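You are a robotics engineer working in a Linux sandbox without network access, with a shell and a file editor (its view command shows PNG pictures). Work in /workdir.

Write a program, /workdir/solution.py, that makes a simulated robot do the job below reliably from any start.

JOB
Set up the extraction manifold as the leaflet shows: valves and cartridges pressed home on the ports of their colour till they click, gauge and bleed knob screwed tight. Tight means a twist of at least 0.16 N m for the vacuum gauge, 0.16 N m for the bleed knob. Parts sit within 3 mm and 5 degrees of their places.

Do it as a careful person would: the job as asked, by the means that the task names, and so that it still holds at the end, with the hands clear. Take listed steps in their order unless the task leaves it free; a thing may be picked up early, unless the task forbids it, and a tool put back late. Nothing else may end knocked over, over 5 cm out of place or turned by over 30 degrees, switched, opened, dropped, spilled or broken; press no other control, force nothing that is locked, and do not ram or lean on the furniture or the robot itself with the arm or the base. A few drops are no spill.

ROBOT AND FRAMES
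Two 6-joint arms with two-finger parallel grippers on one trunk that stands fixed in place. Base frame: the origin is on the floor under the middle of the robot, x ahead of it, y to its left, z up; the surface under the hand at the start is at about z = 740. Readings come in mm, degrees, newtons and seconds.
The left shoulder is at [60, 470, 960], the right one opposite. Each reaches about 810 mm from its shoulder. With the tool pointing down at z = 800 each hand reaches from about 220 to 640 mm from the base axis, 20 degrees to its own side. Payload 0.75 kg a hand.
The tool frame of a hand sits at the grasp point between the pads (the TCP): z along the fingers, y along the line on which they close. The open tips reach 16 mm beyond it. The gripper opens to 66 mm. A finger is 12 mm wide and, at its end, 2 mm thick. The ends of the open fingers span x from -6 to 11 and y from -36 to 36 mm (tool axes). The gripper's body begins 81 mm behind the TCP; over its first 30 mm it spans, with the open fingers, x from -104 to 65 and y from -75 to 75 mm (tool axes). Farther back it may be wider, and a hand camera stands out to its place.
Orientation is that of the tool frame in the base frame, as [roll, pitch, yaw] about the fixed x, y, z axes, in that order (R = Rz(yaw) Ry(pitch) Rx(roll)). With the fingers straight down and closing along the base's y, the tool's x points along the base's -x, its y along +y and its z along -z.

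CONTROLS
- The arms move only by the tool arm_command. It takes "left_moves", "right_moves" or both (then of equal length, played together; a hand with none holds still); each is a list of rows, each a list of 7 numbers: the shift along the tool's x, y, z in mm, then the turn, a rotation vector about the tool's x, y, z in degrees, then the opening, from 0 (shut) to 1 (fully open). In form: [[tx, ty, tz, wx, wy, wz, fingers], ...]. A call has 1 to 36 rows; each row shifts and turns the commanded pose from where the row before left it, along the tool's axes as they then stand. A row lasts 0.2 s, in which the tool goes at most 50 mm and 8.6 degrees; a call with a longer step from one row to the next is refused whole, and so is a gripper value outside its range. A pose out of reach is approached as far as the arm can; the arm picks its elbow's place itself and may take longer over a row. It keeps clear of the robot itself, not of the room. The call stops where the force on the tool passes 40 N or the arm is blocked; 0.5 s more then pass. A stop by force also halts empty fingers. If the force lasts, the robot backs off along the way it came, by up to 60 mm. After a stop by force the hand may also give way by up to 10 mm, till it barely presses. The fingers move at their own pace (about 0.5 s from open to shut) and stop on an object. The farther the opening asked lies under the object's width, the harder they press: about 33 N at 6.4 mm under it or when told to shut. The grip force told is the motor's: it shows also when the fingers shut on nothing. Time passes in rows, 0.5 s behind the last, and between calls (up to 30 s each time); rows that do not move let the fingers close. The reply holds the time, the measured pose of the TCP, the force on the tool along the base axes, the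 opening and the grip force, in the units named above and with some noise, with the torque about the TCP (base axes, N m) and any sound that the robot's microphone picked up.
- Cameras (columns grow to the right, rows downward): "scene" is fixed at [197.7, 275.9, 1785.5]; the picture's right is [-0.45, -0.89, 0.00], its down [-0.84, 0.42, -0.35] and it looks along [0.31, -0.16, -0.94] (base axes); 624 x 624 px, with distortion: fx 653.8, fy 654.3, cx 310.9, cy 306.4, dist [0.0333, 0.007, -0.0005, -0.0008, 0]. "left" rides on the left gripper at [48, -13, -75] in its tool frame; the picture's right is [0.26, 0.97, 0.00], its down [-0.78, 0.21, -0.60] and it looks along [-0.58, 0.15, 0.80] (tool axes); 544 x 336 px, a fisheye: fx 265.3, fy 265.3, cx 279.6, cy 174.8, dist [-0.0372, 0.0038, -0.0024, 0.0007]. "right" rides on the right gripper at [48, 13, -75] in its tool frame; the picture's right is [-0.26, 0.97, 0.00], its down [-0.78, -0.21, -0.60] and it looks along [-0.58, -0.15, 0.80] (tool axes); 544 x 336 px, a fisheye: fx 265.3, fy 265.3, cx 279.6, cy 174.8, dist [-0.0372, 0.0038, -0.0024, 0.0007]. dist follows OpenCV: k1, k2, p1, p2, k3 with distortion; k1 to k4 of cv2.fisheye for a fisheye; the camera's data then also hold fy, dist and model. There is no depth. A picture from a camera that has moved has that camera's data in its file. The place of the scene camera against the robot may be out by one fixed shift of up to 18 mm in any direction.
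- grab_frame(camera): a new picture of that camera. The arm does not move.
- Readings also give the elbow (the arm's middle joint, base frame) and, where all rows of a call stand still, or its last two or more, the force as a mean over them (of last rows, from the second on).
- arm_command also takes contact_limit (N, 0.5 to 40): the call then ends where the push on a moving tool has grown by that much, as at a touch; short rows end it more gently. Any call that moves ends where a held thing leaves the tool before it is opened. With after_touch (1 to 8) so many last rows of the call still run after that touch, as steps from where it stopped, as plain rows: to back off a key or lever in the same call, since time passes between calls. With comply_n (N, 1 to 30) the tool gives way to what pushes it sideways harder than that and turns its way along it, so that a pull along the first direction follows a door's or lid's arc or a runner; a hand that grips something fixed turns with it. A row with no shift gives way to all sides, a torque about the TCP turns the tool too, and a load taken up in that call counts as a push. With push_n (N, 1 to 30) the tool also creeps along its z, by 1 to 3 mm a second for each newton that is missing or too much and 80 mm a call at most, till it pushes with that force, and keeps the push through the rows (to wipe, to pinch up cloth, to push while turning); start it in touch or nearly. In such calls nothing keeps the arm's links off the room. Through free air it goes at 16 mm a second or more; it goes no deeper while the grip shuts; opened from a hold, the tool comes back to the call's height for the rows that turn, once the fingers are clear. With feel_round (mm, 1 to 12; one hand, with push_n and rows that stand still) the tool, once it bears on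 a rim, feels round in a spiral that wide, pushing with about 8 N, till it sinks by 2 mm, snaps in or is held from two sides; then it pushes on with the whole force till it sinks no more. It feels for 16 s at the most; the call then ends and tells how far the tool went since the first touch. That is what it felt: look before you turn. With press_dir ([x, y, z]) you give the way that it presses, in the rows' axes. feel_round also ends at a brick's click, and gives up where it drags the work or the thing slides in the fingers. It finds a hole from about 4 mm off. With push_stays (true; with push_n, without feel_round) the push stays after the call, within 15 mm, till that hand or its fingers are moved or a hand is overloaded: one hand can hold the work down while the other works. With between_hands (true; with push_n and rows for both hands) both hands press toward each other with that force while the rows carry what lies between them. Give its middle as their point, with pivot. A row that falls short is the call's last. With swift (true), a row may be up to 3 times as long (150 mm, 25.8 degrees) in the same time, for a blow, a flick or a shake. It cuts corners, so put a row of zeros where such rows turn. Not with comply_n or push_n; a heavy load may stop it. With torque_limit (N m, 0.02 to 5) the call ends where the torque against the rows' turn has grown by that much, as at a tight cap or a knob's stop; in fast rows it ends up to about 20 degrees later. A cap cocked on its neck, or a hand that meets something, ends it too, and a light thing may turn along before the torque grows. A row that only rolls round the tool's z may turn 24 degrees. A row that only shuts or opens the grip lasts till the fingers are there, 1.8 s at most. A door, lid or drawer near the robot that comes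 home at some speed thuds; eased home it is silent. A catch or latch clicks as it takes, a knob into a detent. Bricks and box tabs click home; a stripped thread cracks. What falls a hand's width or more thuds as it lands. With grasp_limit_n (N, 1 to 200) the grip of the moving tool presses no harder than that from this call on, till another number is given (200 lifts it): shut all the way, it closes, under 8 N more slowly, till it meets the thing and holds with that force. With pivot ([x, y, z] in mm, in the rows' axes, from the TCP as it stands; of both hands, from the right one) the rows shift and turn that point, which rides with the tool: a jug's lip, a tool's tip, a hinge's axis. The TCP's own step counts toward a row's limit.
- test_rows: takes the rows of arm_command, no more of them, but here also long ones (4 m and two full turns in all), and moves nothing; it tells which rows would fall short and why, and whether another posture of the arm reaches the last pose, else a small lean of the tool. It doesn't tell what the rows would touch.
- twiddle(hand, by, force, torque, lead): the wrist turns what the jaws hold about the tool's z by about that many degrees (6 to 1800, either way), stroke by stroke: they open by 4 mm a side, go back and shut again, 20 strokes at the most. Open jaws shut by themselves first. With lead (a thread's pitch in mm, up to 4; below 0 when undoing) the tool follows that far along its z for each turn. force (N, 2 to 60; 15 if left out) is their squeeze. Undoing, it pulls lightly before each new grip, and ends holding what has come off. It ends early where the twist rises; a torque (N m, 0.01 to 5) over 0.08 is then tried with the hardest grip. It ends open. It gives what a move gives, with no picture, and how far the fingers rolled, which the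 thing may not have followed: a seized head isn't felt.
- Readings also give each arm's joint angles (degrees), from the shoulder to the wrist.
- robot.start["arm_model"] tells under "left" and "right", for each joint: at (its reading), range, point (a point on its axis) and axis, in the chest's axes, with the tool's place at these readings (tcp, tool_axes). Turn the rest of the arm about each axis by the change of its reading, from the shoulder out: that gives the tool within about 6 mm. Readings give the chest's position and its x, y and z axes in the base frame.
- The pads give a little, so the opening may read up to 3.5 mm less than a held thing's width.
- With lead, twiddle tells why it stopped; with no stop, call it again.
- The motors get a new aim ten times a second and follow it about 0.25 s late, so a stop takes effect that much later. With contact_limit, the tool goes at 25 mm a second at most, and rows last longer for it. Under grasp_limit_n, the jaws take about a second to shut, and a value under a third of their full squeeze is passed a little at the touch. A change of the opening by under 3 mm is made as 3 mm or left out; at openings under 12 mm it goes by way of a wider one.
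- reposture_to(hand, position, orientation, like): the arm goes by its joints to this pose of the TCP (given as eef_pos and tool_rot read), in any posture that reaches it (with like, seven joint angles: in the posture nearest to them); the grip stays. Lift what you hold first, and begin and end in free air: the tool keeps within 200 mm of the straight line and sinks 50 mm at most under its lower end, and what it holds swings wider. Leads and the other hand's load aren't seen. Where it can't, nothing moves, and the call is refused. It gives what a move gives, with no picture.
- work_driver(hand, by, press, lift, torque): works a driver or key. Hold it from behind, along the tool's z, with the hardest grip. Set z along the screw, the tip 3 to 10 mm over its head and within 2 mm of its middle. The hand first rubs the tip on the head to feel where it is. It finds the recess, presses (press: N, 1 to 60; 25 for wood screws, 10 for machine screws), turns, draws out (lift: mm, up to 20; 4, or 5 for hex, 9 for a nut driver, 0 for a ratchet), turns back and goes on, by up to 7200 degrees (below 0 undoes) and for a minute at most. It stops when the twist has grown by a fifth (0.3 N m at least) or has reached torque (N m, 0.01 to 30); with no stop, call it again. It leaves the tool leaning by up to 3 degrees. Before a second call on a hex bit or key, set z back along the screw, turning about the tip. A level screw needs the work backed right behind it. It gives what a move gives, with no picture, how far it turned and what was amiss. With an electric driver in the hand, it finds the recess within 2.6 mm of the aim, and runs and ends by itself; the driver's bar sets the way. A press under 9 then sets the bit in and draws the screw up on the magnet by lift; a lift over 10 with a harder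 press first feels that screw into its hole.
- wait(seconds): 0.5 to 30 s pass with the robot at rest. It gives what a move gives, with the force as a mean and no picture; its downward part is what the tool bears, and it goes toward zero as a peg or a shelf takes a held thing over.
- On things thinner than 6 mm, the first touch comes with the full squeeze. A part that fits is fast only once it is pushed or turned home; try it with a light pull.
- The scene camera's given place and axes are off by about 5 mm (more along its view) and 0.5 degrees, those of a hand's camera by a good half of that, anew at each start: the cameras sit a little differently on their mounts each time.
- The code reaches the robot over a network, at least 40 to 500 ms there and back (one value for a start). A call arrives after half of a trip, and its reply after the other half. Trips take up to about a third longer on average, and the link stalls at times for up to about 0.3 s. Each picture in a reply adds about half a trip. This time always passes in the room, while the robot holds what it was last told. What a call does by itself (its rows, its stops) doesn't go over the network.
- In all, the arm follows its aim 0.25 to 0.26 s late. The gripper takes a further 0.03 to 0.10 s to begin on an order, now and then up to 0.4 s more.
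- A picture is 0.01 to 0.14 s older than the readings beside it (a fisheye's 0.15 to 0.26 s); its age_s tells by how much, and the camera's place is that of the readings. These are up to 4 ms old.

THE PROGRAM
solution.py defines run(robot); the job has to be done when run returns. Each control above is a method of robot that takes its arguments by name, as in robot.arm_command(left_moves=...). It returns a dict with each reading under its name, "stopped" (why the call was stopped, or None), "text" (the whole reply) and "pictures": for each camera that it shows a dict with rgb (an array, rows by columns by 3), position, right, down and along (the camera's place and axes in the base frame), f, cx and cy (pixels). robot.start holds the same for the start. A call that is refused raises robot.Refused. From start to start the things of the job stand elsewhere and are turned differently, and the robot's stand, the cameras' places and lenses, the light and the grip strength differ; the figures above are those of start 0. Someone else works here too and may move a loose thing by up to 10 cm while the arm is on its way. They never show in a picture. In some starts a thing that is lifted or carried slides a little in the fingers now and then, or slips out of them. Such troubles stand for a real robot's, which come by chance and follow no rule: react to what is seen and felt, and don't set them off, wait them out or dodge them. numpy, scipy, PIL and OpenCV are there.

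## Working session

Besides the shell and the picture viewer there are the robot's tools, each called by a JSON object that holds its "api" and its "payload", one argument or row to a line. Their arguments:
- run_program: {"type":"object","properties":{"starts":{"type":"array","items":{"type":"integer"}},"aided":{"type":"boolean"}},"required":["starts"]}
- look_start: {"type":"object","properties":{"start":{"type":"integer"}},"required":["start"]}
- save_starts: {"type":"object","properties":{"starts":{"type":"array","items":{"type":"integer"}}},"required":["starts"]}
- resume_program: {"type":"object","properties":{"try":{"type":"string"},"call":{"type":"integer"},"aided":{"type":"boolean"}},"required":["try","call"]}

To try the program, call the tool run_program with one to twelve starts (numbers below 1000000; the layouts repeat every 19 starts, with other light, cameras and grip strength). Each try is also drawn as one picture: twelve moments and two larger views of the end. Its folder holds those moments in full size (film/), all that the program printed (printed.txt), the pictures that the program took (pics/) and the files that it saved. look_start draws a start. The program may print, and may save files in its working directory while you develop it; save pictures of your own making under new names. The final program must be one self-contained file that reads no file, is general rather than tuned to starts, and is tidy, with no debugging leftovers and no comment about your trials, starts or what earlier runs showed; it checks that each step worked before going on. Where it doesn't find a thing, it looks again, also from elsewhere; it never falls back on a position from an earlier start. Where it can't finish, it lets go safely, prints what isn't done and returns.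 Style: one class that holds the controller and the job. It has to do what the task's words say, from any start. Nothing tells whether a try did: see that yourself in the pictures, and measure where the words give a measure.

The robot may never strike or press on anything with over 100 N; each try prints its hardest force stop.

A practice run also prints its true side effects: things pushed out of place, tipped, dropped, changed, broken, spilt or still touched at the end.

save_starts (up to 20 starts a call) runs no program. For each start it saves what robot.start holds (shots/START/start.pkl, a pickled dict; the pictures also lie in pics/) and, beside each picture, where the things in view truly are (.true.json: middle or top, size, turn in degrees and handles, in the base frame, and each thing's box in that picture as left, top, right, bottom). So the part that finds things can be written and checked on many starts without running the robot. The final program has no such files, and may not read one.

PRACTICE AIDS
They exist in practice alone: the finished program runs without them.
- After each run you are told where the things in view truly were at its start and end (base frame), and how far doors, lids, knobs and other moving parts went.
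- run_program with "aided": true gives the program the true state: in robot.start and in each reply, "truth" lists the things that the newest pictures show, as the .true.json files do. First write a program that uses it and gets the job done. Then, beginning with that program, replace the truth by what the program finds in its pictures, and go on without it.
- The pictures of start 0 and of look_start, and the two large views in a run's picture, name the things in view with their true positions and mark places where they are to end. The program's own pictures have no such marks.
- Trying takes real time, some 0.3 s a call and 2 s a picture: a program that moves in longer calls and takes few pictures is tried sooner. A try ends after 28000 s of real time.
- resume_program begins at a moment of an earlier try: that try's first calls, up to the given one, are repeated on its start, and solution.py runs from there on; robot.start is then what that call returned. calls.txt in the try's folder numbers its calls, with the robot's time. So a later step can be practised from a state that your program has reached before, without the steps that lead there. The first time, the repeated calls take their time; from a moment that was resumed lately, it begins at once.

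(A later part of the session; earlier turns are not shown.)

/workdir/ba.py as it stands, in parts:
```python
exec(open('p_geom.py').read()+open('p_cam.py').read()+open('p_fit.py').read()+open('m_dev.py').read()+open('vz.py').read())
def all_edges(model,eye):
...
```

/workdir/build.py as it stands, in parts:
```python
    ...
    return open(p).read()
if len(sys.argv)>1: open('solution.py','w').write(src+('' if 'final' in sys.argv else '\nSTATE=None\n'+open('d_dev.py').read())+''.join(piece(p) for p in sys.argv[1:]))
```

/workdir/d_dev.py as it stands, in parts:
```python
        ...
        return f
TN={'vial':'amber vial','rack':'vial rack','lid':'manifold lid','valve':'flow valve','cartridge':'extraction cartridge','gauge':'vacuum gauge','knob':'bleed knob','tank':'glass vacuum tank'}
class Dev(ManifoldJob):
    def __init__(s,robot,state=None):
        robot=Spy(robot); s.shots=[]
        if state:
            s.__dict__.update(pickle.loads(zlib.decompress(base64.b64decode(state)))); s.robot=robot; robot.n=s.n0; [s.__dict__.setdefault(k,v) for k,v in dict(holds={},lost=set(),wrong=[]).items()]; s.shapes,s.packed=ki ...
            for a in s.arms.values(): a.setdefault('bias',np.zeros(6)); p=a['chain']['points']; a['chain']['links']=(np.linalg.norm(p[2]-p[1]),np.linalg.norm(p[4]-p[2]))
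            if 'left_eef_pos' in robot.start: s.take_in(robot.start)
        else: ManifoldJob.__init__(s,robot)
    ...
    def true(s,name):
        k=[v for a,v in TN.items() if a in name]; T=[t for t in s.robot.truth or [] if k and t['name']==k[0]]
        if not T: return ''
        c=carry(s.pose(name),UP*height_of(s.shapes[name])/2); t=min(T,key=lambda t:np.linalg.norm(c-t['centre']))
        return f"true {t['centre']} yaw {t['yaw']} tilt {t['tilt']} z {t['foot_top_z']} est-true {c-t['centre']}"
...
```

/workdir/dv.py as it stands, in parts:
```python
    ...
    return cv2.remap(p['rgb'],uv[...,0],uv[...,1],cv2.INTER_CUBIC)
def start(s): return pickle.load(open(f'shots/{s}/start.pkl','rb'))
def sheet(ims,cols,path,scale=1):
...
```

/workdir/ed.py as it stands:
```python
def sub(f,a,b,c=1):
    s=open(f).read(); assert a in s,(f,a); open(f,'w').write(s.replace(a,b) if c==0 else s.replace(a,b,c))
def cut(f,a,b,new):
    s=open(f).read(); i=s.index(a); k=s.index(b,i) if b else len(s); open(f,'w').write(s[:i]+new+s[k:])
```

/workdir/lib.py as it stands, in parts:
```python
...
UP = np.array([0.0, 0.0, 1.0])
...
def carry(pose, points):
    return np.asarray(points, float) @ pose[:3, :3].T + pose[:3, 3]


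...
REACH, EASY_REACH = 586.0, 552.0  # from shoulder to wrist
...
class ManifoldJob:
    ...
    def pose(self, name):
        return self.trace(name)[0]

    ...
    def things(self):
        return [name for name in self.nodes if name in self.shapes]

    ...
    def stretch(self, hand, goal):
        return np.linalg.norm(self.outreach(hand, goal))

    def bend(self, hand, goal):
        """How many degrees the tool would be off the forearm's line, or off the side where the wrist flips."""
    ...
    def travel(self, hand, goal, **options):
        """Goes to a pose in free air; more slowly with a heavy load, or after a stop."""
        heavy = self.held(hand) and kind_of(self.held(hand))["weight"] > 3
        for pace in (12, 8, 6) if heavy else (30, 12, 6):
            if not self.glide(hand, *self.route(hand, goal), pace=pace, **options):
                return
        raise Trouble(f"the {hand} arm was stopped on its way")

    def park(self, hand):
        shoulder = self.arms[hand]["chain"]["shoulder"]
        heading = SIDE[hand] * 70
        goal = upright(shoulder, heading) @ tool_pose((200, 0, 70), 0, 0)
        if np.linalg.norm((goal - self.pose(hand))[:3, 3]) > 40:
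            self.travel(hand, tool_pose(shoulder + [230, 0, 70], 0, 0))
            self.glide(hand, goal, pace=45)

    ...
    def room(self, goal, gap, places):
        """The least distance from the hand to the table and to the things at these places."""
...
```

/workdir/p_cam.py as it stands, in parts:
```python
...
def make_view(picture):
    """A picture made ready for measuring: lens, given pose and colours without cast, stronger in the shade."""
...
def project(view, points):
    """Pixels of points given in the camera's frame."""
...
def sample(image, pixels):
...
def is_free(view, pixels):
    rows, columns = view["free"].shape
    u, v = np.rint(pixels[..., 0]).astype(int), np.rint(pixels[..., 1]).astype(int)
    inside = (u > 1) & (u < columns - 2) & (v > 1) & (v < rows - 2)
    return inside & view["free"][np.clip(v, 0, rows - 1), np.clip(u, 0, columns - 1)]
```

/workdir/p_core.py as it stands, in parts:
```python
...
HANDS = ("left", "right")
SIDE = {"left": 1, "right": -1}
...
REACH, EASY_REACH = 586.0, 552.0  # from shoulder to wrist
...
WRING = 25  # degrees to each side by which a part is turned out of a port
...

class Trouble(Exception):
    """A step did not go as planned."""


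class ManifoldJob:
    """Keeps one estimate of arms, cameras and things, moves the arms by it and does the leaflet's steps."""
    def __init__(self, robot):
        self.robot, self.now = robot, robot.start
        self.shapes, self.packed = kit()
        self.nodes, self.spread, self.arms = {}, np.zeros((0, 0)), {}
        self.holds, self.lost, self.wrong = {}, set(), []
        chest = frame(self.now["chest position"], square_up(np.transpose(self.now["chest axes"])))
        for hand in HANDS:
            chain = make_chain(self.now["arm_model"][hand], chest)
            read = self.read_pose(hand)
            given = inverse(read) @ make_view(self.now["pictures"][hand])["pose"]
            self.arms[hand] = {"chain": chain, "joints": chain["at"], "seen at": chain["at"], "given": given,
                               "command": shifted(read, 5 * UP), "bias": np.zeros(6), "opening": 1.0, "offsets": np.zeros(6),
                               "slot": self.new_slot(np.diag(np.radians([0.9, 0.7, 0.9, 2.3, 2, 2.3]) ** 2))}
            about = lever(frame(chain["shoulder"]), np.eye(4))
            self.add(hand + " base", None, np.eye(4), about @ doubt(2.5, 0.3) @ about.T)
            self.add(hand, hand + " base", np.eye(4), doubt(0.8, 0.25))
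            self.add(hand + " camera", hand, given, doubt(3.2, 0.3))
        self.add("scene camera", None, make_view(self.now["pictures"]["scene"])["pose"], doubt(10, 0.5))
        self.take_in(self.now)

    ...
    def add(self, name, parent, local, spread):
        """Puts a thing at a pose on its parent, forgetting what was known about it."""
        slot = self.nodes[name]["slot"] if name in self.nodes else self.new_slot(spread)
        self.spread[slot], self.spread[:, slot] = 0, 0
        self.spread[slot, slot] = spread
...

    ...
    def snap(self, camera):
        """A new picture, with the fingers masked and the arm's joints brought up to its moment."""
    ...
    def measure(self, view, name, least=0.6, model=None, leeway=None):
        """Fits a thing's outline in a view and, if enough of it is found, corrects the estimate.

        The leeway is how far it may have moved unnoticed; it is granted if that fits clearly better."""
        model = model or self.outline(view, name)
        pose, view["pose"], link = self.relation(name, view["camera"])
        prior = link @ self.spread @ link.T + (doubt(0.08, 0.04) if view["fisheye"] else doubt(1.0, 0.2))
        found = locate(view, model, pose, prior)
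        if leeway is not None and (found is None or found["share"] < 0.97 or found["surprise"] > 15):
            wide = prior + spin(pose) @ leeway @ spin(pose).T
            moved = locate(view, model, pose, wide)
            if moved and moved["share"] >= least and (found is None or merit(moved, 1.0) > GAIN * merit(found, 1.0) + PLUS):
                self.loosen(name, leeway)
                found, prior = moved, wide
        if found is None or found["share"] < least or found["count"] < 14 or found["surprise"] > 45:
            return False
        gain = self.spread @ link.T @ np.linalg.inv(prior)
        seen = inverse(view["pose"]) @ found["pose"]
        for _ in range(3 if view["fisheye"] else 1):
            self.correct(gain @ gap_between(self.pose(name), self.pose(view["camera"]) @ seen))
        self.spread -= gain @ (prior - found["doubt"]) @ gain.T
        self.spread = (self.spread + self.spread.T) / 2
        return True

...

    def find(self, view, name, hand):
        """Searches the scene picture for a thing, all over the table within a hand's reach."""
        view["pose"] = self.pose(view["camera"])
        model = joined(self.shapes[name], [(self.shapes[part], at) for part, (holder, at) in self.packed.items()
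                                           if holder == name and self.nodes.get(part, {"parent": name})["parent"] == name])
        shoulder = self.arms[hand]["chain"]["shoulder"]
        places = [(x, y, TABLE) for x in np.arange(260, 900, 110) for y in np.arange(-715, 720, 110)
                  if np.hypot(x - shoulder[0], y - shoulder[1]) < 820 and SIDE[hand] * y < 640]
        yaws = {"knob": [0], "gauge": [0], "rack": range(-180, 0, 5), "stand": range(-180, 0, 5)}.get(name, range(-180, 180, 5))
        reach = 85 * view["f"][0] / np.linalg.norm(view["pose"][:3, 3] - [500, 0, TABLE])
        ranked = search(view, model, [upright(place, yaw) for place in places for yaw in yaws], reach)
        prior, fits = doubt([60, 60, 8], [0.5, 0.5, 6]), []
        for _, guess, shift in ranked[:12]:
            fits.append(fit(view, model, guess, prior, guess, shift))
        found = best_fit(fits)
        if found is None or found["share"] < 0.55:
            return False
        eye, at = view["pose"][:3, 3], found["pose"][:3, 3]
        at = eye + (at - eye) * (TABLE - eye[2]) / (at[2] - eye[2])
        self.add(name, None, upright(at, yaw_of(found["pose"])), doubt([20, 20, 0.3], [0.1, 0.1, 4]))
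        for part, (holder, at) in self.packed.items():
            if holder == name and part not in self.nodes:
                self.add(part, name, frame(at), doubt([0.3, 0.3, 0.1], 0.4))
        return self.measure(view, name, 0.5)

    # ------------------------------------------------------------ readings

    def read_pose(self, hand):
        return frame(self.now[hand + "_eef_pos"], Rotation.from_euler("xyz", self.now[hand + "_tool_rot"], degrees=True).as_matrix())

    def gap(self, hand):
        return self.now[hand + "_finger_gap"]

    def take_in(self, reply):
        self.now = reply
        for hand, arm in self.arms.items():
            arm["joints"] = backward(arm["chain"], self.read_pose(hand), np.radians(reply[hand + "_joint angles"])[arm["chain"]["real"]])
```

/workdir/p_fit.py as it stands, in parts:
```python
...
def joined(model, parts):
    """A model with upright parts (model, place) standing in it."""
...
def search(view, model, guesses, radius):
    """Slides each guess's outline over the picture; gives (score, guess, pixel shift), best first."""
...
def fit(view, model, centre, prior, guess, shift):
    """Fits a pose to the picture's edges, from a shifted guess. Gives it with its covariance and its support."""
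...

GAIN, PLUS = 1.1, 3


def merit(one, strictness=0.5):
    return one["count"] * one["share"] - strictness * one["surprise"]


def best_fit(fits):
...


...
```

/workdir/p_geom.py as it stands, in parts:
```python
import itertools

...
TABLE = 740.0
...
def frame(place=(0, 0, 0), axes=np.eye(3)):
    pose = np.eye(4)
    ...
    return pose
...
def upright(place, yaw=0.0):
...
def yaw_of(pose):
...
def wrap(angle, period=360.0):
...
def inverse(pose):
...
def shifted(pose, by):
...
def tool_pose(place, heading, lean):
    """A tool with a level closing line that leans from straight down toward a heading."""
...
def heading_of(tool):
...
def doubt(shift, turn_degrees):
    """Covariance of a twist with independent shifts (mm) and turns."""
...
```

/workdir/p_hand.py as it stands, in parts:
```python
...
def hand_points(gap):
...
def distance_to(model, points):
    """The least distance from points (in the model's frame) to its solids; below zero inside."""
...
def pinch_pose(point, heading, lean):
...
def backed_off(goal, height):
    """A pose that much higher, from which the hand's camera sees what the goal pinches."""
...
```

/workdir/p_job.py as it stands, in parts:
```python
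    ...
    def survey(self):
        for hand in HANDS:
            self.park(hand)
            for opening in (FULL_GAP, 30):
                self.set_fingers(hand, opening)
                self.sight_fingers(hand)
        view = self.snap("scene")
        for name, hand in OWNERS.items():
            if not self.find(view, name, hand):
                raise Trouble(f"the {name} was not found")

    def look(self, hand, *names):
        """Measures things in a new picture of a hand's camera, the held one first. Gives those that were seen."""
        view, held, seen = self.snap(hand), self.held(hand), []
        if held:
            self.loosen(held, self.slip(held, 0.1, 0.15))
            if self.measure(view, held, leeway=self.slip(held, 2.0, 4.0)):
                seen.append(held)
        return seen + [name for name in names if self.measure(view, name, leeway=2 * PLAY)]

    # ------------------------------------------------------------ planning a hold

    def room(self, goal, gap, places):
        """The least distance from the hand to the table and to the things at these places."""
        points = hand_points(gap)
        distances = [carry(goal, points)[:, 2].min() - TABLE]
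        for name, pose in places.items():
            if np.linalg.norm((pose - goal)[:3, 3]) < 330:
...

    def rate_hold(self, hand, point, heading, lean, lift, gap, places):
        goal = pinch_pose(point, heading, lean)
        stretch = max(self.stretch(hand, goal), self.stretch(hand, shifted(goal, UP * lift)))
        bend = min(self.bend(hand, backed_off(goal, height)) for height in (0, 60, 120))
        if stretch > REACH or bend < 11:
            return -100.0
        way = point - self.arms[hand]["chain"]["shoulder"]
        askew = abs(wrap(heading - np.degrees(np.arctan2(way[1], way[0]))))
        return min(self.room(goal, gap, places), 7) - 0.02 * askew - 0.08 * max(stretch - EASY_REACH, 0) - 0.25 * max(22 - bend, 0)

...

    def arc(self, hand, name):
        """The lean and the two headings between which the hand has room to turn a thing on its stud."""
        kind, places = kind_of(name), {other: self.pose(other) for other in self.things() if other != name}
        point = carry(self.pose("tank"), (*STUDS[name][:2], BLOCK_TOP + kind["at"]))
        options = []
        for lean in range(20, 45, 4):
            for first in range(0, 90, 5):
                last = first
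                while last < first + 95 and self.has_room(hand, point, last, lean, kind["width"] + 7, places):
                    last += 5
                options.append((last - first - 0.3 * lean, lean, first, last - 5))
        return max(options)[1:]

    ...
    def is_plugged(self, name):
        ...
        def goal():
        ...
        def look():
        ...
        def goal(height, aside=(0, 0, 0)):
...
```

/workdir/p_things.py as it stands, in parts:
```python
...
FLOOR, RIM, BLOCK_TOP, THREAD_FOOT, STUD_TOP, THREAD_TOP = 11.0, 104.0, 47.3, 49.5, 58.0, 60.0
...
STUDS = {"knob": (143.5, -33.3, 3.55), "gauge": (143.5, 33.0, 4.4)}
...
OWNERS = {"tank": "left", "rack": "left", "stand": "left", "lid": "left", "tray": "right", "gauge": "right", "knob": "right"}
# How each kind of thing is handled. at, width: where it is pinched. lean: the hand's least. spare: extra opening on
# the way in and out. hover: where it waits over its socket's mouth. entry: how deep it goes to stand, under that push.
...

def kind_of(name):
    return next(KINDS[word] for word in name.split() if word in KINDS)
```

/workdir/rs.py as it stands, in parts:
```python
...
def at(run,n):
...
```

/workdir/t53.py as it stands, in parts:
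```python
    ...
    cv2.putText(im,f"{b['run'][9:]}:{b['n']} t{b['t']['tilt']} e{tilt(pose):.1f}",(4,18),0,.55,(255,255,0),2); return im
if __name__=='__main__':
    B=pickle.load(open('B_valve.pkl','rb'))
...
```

```bash
cd /workdir && cat > t56.py <<'E'
from rs import *
for run,n in (('035_start11',296),('035_start6',325)):
    j,v,x=at(run,n); places={o:j.pose(o) for o in j.things() if o!='gauge'}
    print({o:p[:2,3].round() for o,p in places.items() if 'cartr' in o or o=='tray'},j.pose('gauge')[:3,3])
    for AT in (23,29):
      pt=carry(j.pose('gauge'),UP*AT)
      for lean in range(12,44,4):
        row=[]
        for h in range(-30,91,10):
            g=pinch_pose(pt,h,lean); s=j.stretch('right',g); b=min(j.bend('right',backed_off(g,k)) for k in (0,60,120))
            r=min((j.room(g,53,{o:p}),o) for o,p in places.items())
            row.append('           ' if s>REACH+10 else '%4.0f %s %3.0f '%(r[0],r[1][:2],s))
        if ''.join(row).strip(): print(AT,lean,''.join(row))
    print('      '+''.join('%4d       '%h for h in range(-30,91,10)))
E
python3 t56.py; python3 - <<'E'
import cv2,numpy as np
a=[cv2.imread(f'/workdir/runs/035_start{s}/pics/'+sorted(p for p in __import__('os').listdir(f'/workdir/runs/035_start{s}/pics') if 'scene.png' in p)[1]) for s in (11,6)]
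cv2.imwrite('/workdir/v/a.png',np.hstack([cv2.resize(x[120:420,200:560],None,fx=2,fy=2,interpolation=cv2.INTER_CUBIC) for x in a]))
E
```

```text
{'tray': array([ 501., -283.]), 'green cartridge': array([ 522., -213.]), 'red cartridge': array([ 525., -259.]), 'blue cartridge': array([ 527., -305.]), 'yellow cartridge': array([ 530., -351.])} [631.92 -63.81 740.  ]
23 32                                                                     -7 ta 593   -4 ta 593                                                        
23 36                                              -15 ta 595  -14 ta 586   -7 ta 581   -5 ta 581   -5 ta 585   -6 ta 594                                  
23 40                                              -20 ta 585  -15 ta 575   -7 ta 570   -7 ta 570   -7 ta 575   -7 ta 584                                  
29 32                                                                     -4 ta 593   -4 ta 593                                                        
29 36                                              -12 ta 594   -9 ta 586   -2 ta 581   -3 ta 581   -4 ta 585   -4 ta 593                                  
29 40                                              -15 ta 585  -15 ta 575   -3 ta 570   -4 ta 569   -6 ta 574   -6 ta 584                                  
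       -30        -20        -10          0         10         20         30         40         50         60         70         80         90       
{'tray': array([ 525., -244.]), 'green cartridge': array([ 555., -177.]), 'red cartridge': array([ 552., -223.]), 'blue cartridge': array([ 549., -269.]), 'yellow cartridge': array([ 545., -315.])} [ 627.7  -174.05  740.  ]
23 16                                    -3 gr 593   -4 gr 589   -4 re 587   -4 re 586   -4 re 588   -4 gr 591   -1 gr 595                                  
23 20                         -8 gr 588   -8 gr 581   -8 gr 576   -8 re 573   -8 re 572   -8 re 574   -8 re 578   -4 gr 584    3 gr 592                       
23 24              -9 gr 588  -12 gr 578  -12 gr 569  -12 gr 563  -12 re 559  -12 re 558  -13 re 561  -13 re 566   -3 gr 573    2 gr 583    5 gr 594            
23 28   -1 gr 595   -6 gr 580  -11 gr 568  -13 gr 558  -12 gr 550  -16 re 546  -16 re 545  -15 re 548  -14 re 554    0 gr 562   -0 gr 574    7 gr 588            
23 32   -2 gr 590   -6 gr 573   -7 gr 559   -8 gr 547   -8 gr 538  -13 re 534  -14 re 533  -13 re 536  -12 re 542   -1 gr 553    0 gr 566    3 re 581            
23 36   -5 gr 585   -3 gr 567   -3 gr 550   -4 gr 537   -4 gr 527  -15 re 522  -15 re 521  -15 re 524  -11 re 532   -5 gr 543   -1 re 558    1 re 576    7 bl 595 
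23 40   -6 gr 581   -4 gr 561   -5 gr 543   -5 gr 528   -5 re 517  -10 re 511  -10 re 509  -10 re 513   -7 re 522   -5 gr 535   -5 re 551   -1 re 571   -0 bl 592 
29 16                                     1 gr 593    1 re 589    1 re 587    1 re 586    1 re 588   -0 gr 591    2 re 596                                  
29 20                         -2 gr 588   -3 gr 581   -3 gr 576   -4 re 573   -4 re 572   -4 re 574   -4 re 578    1 re 584    4 gr 592                       
29 24              -4 gr 588   -6 gr 578   -7 gr 569   -7 gr 563   -8 re 559   -8 re 558   -8 re 561   -8 re 566   -1 gr 573    6 gr 583    7 re 594            
29 28   -1 gr 595   -7 gr 580  -10 gr 568  -10 gr 558  -10 gr 550  -12 re 546  -13 re 545  -12 re 548  -11 re 554   -0 gr 562    6 gr 574    6 re 587            
29 32   -2 gr 590   -6 gr 573   -8 gr 559  -10 gr 547   -9 gr 538  -16 re 533  -16 re 532  -16 re 535  -14 re 542   -0 gr 552    3 bl 566    5 re 581            
29 36   -4 gr 585   -3 gr 566   -5 gr 550   -6 gr 537   -5 gr 527  -14 re 521  -14 re 520  -14 re 524  -11 re 531   -1 bl 543    2 bl 558    3 re 576   10 re 595 
29 40   -6 gr 581   -3 gr 560   -2 gr 542   -2 gr 527   -3 re 516  -12 re 510  -15 re 509  -15 re 513   -9 re 521   -4 bl 534   -1 re 551    1 re 570    4 bl 592 
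       -30        -20        -10          0         10         20         30         40         50         60         70         80         90       
```

View /workdir/v/a.png

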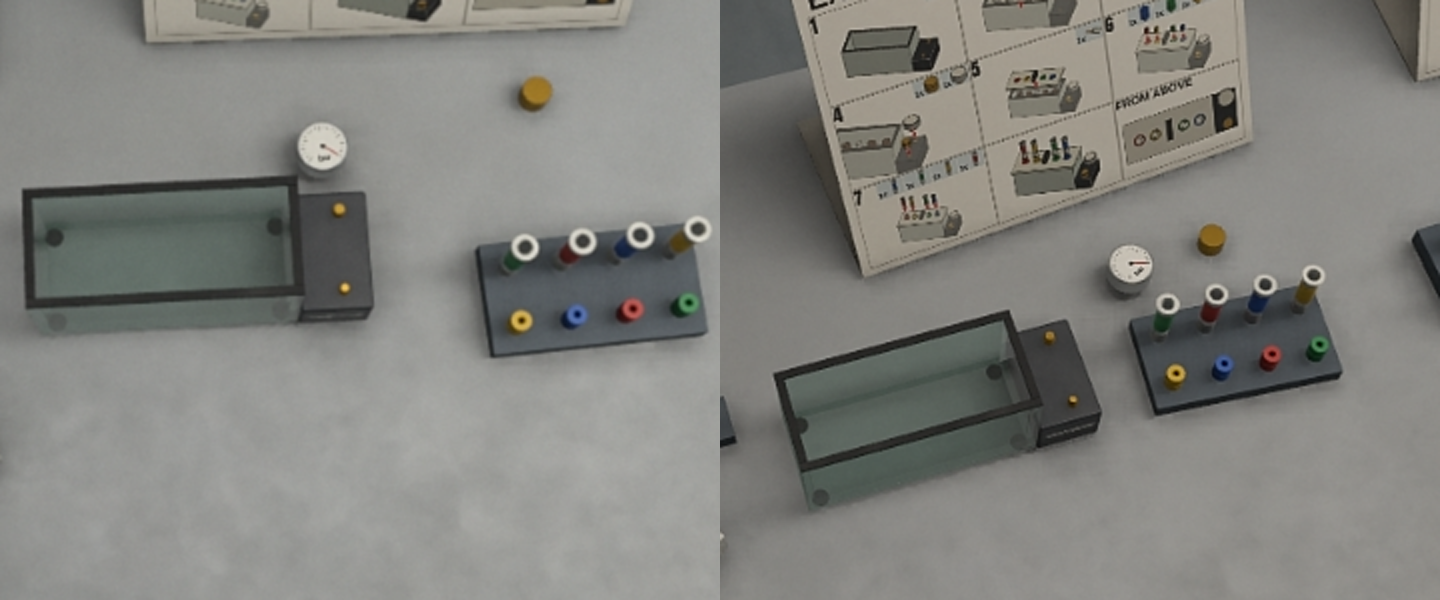

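```bash
cd /workdir && ls shots | sort -n | tr '\n' ' '; python3 - <<'E'
from ed import *
# ---- planner
cut('p_job.py','    def rate_hold(self','    def arc(self','''    def rate_hold(self, hand, goal, lift, gap, places):
        """How good a pose is for a hold: by the room round the hand, and by how easily the arm takes it up."""
        stretch = max(self.stretch(hand, goal), self.stretch(hand, shifted(goal, UP * lift)))
        bend = min(self.bend(hand, backed_off(goal, height)) for height in (0, 60, 120))
        if stretch > REACH or bend < 11:
            return -100.0
        room, way = self.room(goal, gap, places), goal[:3, 3] - self.arms[hand]["chain"]["shoulder"]
        askew = abs(wrap(heading_of(goal) - np.degrees(np.arctan2(way[1], way[0]))))
        return min(room, 7) - 2 * max(1 - room, 0) - 0.02 * askew - 0.08 * max(stretch - EASY_REACH, 0) - 0.25 * max(22 - bend, 0)

    def plan(self, hand, name, mouth, depth):
        """Picks the hold with most room and least lean for taking a thing into a socket; a shallower one where it is cramped."""
        kind, source, target = kind_of(name), self.pose(name), shifted(mouth, -depth * UP)
        places = {other: self.pose(other) for other in self.things() if other != name}
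        swing = (-WRING, 0, WRING) if self.is_plugged(name) else (0,)
        options = []
        for higher in range(0, kind["higher"] + 1, 5):
            hold = {**kind, "at": kind["at"] + higher, "spare": kind["spare"] - 0.3 * higher}
            gap = hold["width"] + hold["spare"]
            for lean in range(kind["lean"], 62, 4):
                @functools.cache
                def taking(heading):
                    if any(abs(heading - barred) < 12 for barred in self.barred.get(name, ())):
                        return -100.0
                    return min(self.rate_hold(hand, pinch_pose(carry(source, UP * hold["at"]), heading + more, lean),
                                              0 if more else 20, gap, places) for more in swing)

                @functools.cache
                def leaving(heading):
                    return self.rate_hold(hand, pinch_pose(carry(target, UP * hold["at"]), heading, lean),
                                          depth + hold["hover"], gap, places)

                if name == "lid":
                    pairs = [(yaw_of(source) + side, yaw_of(target) + side) for side in (90, -90)]
                elif name == "rack":
                    pairs = [(heading + wrap(yaw_of(source) - yaw_of(target), 180), heading) for heading in range(-70, 71, 5)]
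                else:
                    pairs = [[max(range(-85, 86, 5), key=rate) for rate in (taking, leaving)]]
                options += [{**hold, "lean": lean, "from": first - yaw_of(source), "to": second, "ease": taking(first),
                             "score": taking(first) + leaving(second) - 0.08 * lean - 0.3 * higher} for first, second in pairs]
            best = max(options, key=lambda option: option["score"])
            if best["ease"] > 2:
                break
        if best["score"] < -25:
            raise Trouble(f"the {name} is out of reach")
        return best

''')
sub('p_geom.py','import itertools','import functools\nimport itertools')
cut('p_things.py','# How each kind of thing','def kind_of','''# How each kind of thing is handled. at, width: where it is pinched. higher: how much higher that may be. lean: the
# hand's least. spare: extra opening on the way in and out. hover: where it waits over its socket's mouth.
# entry: how deep it goes to stand, under that push.
FIELDS = ("at", "higher", "width", "weight", "lean", "spare", "hover", "entry", "push")
KINDS = {kind: dict(zip(FIELDS, values)) for kind, values in {
    "rack": (73, 5, 16.0, 2.5, 16, 12, 13, 5.0, 0),
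    "vial": (64, 5, 22.0, 0.2, 16, 10, 14, 4.0, 3),
    "knob": (12, 10, 26.0, 0.1, 16, 10, 14, 1.4, 5),
    "gauge": (23, 10, 44.0, 0.6, 16, 9, 14, 4.5, 5),
    "lid": (31, 5, 13.5, 4.3, 16, 12, 14, 4.5, 0),
    "valve": (24, 5, 16.8, 0.0, 20, 16, 12, 2.8, 9),
    "cartridge": (30, 10, 16.0, 0.1, 20, 16, 12, 2.3, 9)}.items()}


''')
sub('p_core.py','self.holds, self.lost, self.wrong = {}, set(), []','self.holds, self.barred, self.lost, self.unsure, self.clicks = {}, {}, set(), [], 0')
sub('p_core.py','''        self.now = reply
''','''        self.now = reply
        self.clicks += "heard: snap" in reply.get("text", "")
''')
sub('d_dev.py','dict(holds={},lost=set(),wrong=[])','dict(holds={},lost=set(),unsure=[],barred={},clicks=0)')
sub('p_core.py','GAIN * merit(found, 1.0) + PLUS','1.1 * merit(found, 1.0) + 3')
sub('p_fit.py','GAIN, PLUS = 1.1, 3\n\n\n','')
# ---- find
cut('p_core.py','    def find(self','    # ------------------------------------------------------------ readings','''    def find(self, view, name, spots):
        """Searches a picture for a thing, within 165 mm of each of the spots."""
        view["pose"] = self.pose(view["camera"])
        root = "tank" if self.nodes.get(name, {}).get("parent") else name
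        level = TABLE if root == name else self.pose(name)[2, 3]
        flat, pitch = (plumb_view(view, (*spots[0][:2], level)), 55) if view["fisheye"] else (view, 110)
        model = joined(self.shapes[name], [(self.shapes[part], at) for part, (holder, at) in self.packed.items()
                                           if holder == name and self.nodes.get(part, {"parent": name})["parent"] == name])
        steps = np.arange(-110, 111, pitch)
        places = [(spot[0] + x, spot[1] + y, level) for spot in spots for x in steps for y in steps]
        yaws = {"knob": [0], "gauge": [0], "rack": range(-180, 0, 5), "stand": range(-180, 0, 5)}.get(name, range(-180, 180, 5))
        eye = view["pose"][:3, 3]
        ranked = search(flat, model, [upright(place, yaw) for place in places for yaw in yaws],
                        0.8 * pitch * flat["f"][0] / (eye[2] - level))
        found = best_fit(fit(flat, model, guess, doubt([60, 60, 8], [0.5, 0.5, 6]), guess, shift) for _, guess, shift in ranked[:12])
        if found is None or found["share"] < 0.55:
            return False
        at = found["pose"][:3, 3]
        pose = upright(eye + (at - eye) * (level - eye[2]) / (at[2] - eye[2]), yaw_of(found["pose"]))
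        if root != name:
            pose = pose @ inverse(self.pose(name)) @ self.pose(root)
        self.add(root, None, pose, doubt([20, 20, 0.3], [0.1, 0.1, 4]))
        for part, (holder, at) in self.packed.items():
            if holder == name and part not in self.nodes:
                self.add(part, name, frame(at), doubt([0.3, 0.3, 0.1], 0.4))
        return self.measure(view, name, 0.5)

''')
open('p_cam.py','a').write('''

def plumb_view(view, spot, size=340, scale=1.3):
    """The part of a picture round a spot, as a plain camera in the same place would show it that looks straight down."""
    pose = frame(view["pose"][:3, 3], np.diag([1.0, -1.0, -1.0]))
    x, y, z = carry(inverse(pose), spot)
    centre = size / 2 - np.array([x, y]) / scale
    rays = np.dstack([*((np.indices((size, size))[::-1].T - centre) * scale).T, np.full((size, size), z)])
    pixels = project(view, rays @ pose[:3, :3].T @ view["pose"][:3, :3])
    return {"image": sample(view["image"], pixels), "free": is_free(view, pixels), "pose": pose, "fisheye": False,
            "f": np.full(2, z / scale), "centre": centre, "dist": np.zeros(5)}
''')
cut('p_job.py','        view = self.snap("scene")\n        for name, hand in OWNERS','    def look(self','''        view = self.snap("scene")
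        for name in [name for name, hand in OWNERS.items() if not self.find(view, name, work_area(hand))]:
            self.seek(name)

    def seek(self, name):
        """Looks for a missing thing round its last place and then all over, with the scene camera and with a hand's."""
        hand = OWNERS[name]
        for spots in ([self.pose(name)[:3, 3]] if name in self.nodes else [], work_area(hand)):
            for other in HANDS:
                self.park(other)
            if spots and self.find(self.snap("scene"), name, spots):
                return
            for spot, side in itertools.product(spots, (0, 35, -35)[:3 // max(len(spots), 1) or 1]):
                way = spot - self.arms[hand]["chain"]["shoulder"]
                heading = np.degrees(np.arctan2(way[1], way[0])) + side
                self.travel(hand, tool_pose(carry(upright(spot, heading), (-120, 0, 210)), heading, 0))
                if self.find(self.snap(hand), name, [spot]):
                    return
        raise Trouble(f"the {name} was not found")

''')
sub('p_core.py','''class Trouble(Exception):''','''def work_area(hand):
    """The middles of the patches of table that a hand can reach."""
    return [np.array([x, SIDE[hand] * y, TABLE]) for y in (165, 495, -165) for x in (370, 700) if x + y > 100 and x - y < 800]


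class Trouble(Exception):''')
E
python3 build.py; cat > t57.py <<'E'
# find + plans on all layouts
from rs import *
import json
from multiprocessing import Pool
class R: pass
def job(s):
    r=R(); r.start=pickle.load(open(f'shots/{s}/start.pkl','rb')); j=ManifoldJob(r); v=make_view(r.start['pictures']['scene']); v['camera']='scene camera'
    T=json.load(open(glob.glob(f'shots/{s}/pics/*scene*.true.json')[0])); T=T if isinstance(T,list) else T['things']
    out=[]
    for name,hand in OWNERS.items():
        ok=j.find(v,name,work_area(hand)); k={'gauge':'vacuum gauge','knob':'bleed knob','lid':'manifold lid','rack':'vial rack'}.get(name); t=[t for t in T if t['name']==k]
        e=np.linalg.norm(j.pose(name)[:2,3]-t[0]['centre'][:2]) if t and name in j.nodes else 0
        if not ok or e>20: out.append(f'{name}: {ok} {e:.0f} intruth={bool(t)}')
    return j,out
def f(s):
    j,out=job(s)
    for name in ('knob','gauge'):
        if name in j.nodes and 'tank' in j.nodes:
            try: h=j.plan('right',name,j.pose('tank')@frame(np.append(STUDS[name][:2],THREAD_TOP)),kind_of(name)['entry']); out.append(f"{name} at {h['at']} lean {h['lean']} from {h['from']:.0f} ease {h['ease']:.1f} sc {h['score']:.1f}")
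            except Trouble as t: out.append(str(t))
    return s,out
if __name__=='__main__':
    with Pool(2) as p:
        for s,o in p.imap(f,range(19)): print(s,' | '.join(o),flush=True)
E
time python3 t57.py
```

```text
0 1 2 3 4 5 6 7 8 9 10 11 12 13 14 15 16 17 18 0 knob at 12 lean 20 from 15 ease 4.6 sc 9.9 | gauge at 23 lean 28 from 70 ease 6.1 sc 10.7
1 knob at 12 lean 16 from 15 ease 4.8 sc 10.4 | gauge at 23 lean 36 from 30 ease 7.0 sc 11.1
2 knob at 12 lean 20 from 15 ease 4.6 sc 9.9 | gauge at 23 lean 32 from 60 ease 6.3 sc 10.6
3 rack: False 0 intruth=True | knob at 12 lean 16 from -10 ease 4.2 sc 9.9 | gauge at 23 lean 32 from 25 ease 7.0 sc 11.2
4 knob at 12 lean 16 from 15 ease 4.8 sc 10.4 | gauge at 23 lean 32 from 25 ease 7.0 sc 11.3
5 knob at 12 lean 16 from 20 ease 4.8 sc 10.5 | gauge at 23 lean 32 from 75 ease 6.1 sc 10.5
6 knob at 12 lean 16 from 35 ease 3.4 sc 9.1 | gauge at 28 lean 32 from 80 ease 2.3 sc 5.2
7 knob at 12 lean 16 from 15 ease 4.8 sc 10.5 | gauge at 23 lean 28 from 70 ease 6.2 sc 10.8
8 tank: False 0 intruth=False
9 knob at 12 lean 16 from 50 ease 4.2 sc 9.9 | gauge at 23 lean 32 from 25 ease 7.0 sc 11.3
10 knob at 12 lean 40 from 15 ease 3.2 sc 6.5 | gauge at 23 lean 28 from 45 ease 6.7 sc 10.7
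11 knob at 12 lean 28 from 20 ease 3.9 sc 8.6 | gauge at 33 lean 36 from 45 ease -4.9 sc -3.8
12 rack: False 0 intruth=True | knob at 12 lean 36 from 20 ease 3.4 sc 7.2 | gauge at 23 lean 32 from 30 ease 7.0 sc 11.3
13 knob at 12 lean 16 from 35 ease 4.5 sc 10.1 | gauge at 23 lean 28 from 50 ease 6.4 sc 11.1
14 knob at 12 lean 28 from 20 ease 4.2 sc 8.9 | gauge at 23 lean 36 from 25 ease 7.0 sc 11.0
15 knob at 12 lean 16 from 25 ease 4.8 sc 10.5 | gauge at 23 lean 32 from 40 ease 6.8 sc 11.1
16 knob at 12 lean 24 from 15 ease 4.4 sc 9.4 | gauge at 23 lean 28 from 25 ease 7.0 sc 11.6
17 knob at 12 lean 40 from 15 ease 3.6 sc 7.0 | gauge at 23 lean 28 from 25 ease 7.0 sc 11.1
18 knob at 12 lean 16 from 20 ease 4.8 sc 10.4 | gauge at 23 lean 28 from -65 ease 5.2 sc 9.6
real	4m23.697s
user	8m23.697s
sys	0m0.798s
```

```bash
cd /workdir && cat > t56.py <<'E'
from rs import *
for run,n in (('035_start11',296),):
    j,v,x=at(run,n); places={o:j.pose(o) for o in ('tank','knob','green cartridge')}
    for AT in (28,33):
      pt=carry(j.pose('gauge'),UP*AT)
      for lean in range(32,48,4):
        for h in range(30,66,5):
            g=pinch_pose(pt,h,lean); s=j.stretch('right',g); b=min(j.bend('right',backed_off(g,k)) for k in (0,60,120))
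            P=hand_points(50); pts=carry(inverse(places['tank'])@g,P); d=[distance_to(j.shapes['tank'],a[None]) for a in pts]; k=np.argmin(d)
            if s<596 and AT==33: print(AT,lean,h,'s %.0f b %.0f room %.1f'%(s,b,j.room(g,50,places)),P[k],pts[k].round())
E
python3 t56.py
```

```text
33 32 30 s 593 b 45 room -2.5 [  0.  57. -56.] [105.  37.  91.]
33 32 35 s 592 b 45 room 0.6 [-21.  57. -56.] [101.  49. 102.]
33 32 40 s 593 b 45 room -1.5 [-21.  57. -56.] [105.  45. 102.]
33 32 45 s 594 b 47 room 0.8 [-21.  57. -56.] [109.  42. 102.]
33 36 30 s 581 b 36 room -2.4 [-14.43  50.71 -56.  ] [107.  46.  97.]
33 36 35 s 580 b 36 room -2.7 [-21.  57. -56.] [103.  45. 101.]
33 36 40 s 581 b 36 room -0.4 [-21.  57. -56.] [108.  42. 101.]
33 36 45 s 582 b 37 room -0.4 [ 15.  41. -15.] [127.  46.  47.]
33 36 50 s 585 b 40 room -0.4 [ 15.  41. -15.] [131.  46.  47.]
33 36 55 s 589 b 43 room -0.8 [ 18.  45. -30.] [142.  35.  57.]
33 36 60 s 593 b 47 room -1.1 [ 13.19  39.   -11.  ] [137.  49.  45.]
33 40 30 s 570 b 28 room -3.8 [-21.  57. -56.] [102.  44. 100.]
33 40 35 s 569 b 27 room -2.1 [-21.  57. -56.] [106.  41. 100.]
33 40 40 s 569 b 28 room -2.1 [ 15.  41. -15.] [124.  47.  45.]
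33 40 45 s 571 b 29 room -2.2 [ 15.  41. -15.] [128.  46.  45.]
33 40 50 s 574 b 32 room -2.2 [ 15.  41. -15.] [132.  45.  45.]
33 40 55 s 578 b 36 room -3.1 [ 18.  45. -30.] [143.  34.  55.]
33 40 60 s 583 b 40 room -2.2 [ 15.  41. -15.] [140.  44.  45.]
33 40 65 s 590 b 45 room -2.2 [ 15.  41. -15.] [144.  45.  45.]
33 44 30 s 559 b 20 room -4.2 [ 68.  30. -66.] [162.  -9.  43.]
33 44 35 s 558 b 19 room -3.6 [ 26.  30. -39.] [143.  34.  53.]
33 44 40 s 559 b 20 room -3.2 [ 15.  41. -15.] [124.  46.  43.]
33 44 45 s 561 b 22 room -4.0 [ 15.  41. -15.] [128.  45.  43.]
33 44 50 s 564 b 25 room -4.0 [ 15.  41. -15.] [132.  44.  43.]
33 44 55 s 569 b 30 room -4.0 [ 15.  41. -15.] [137.  44.  43.]
33 44 60 s 574 b 34 room -4.0 [ 15.  41. -15.] [141.  44.  43.]
33 44 65 s 581 b 40 room -4.0 [ 15.  41. -15.] [145.  44.  43.]
```

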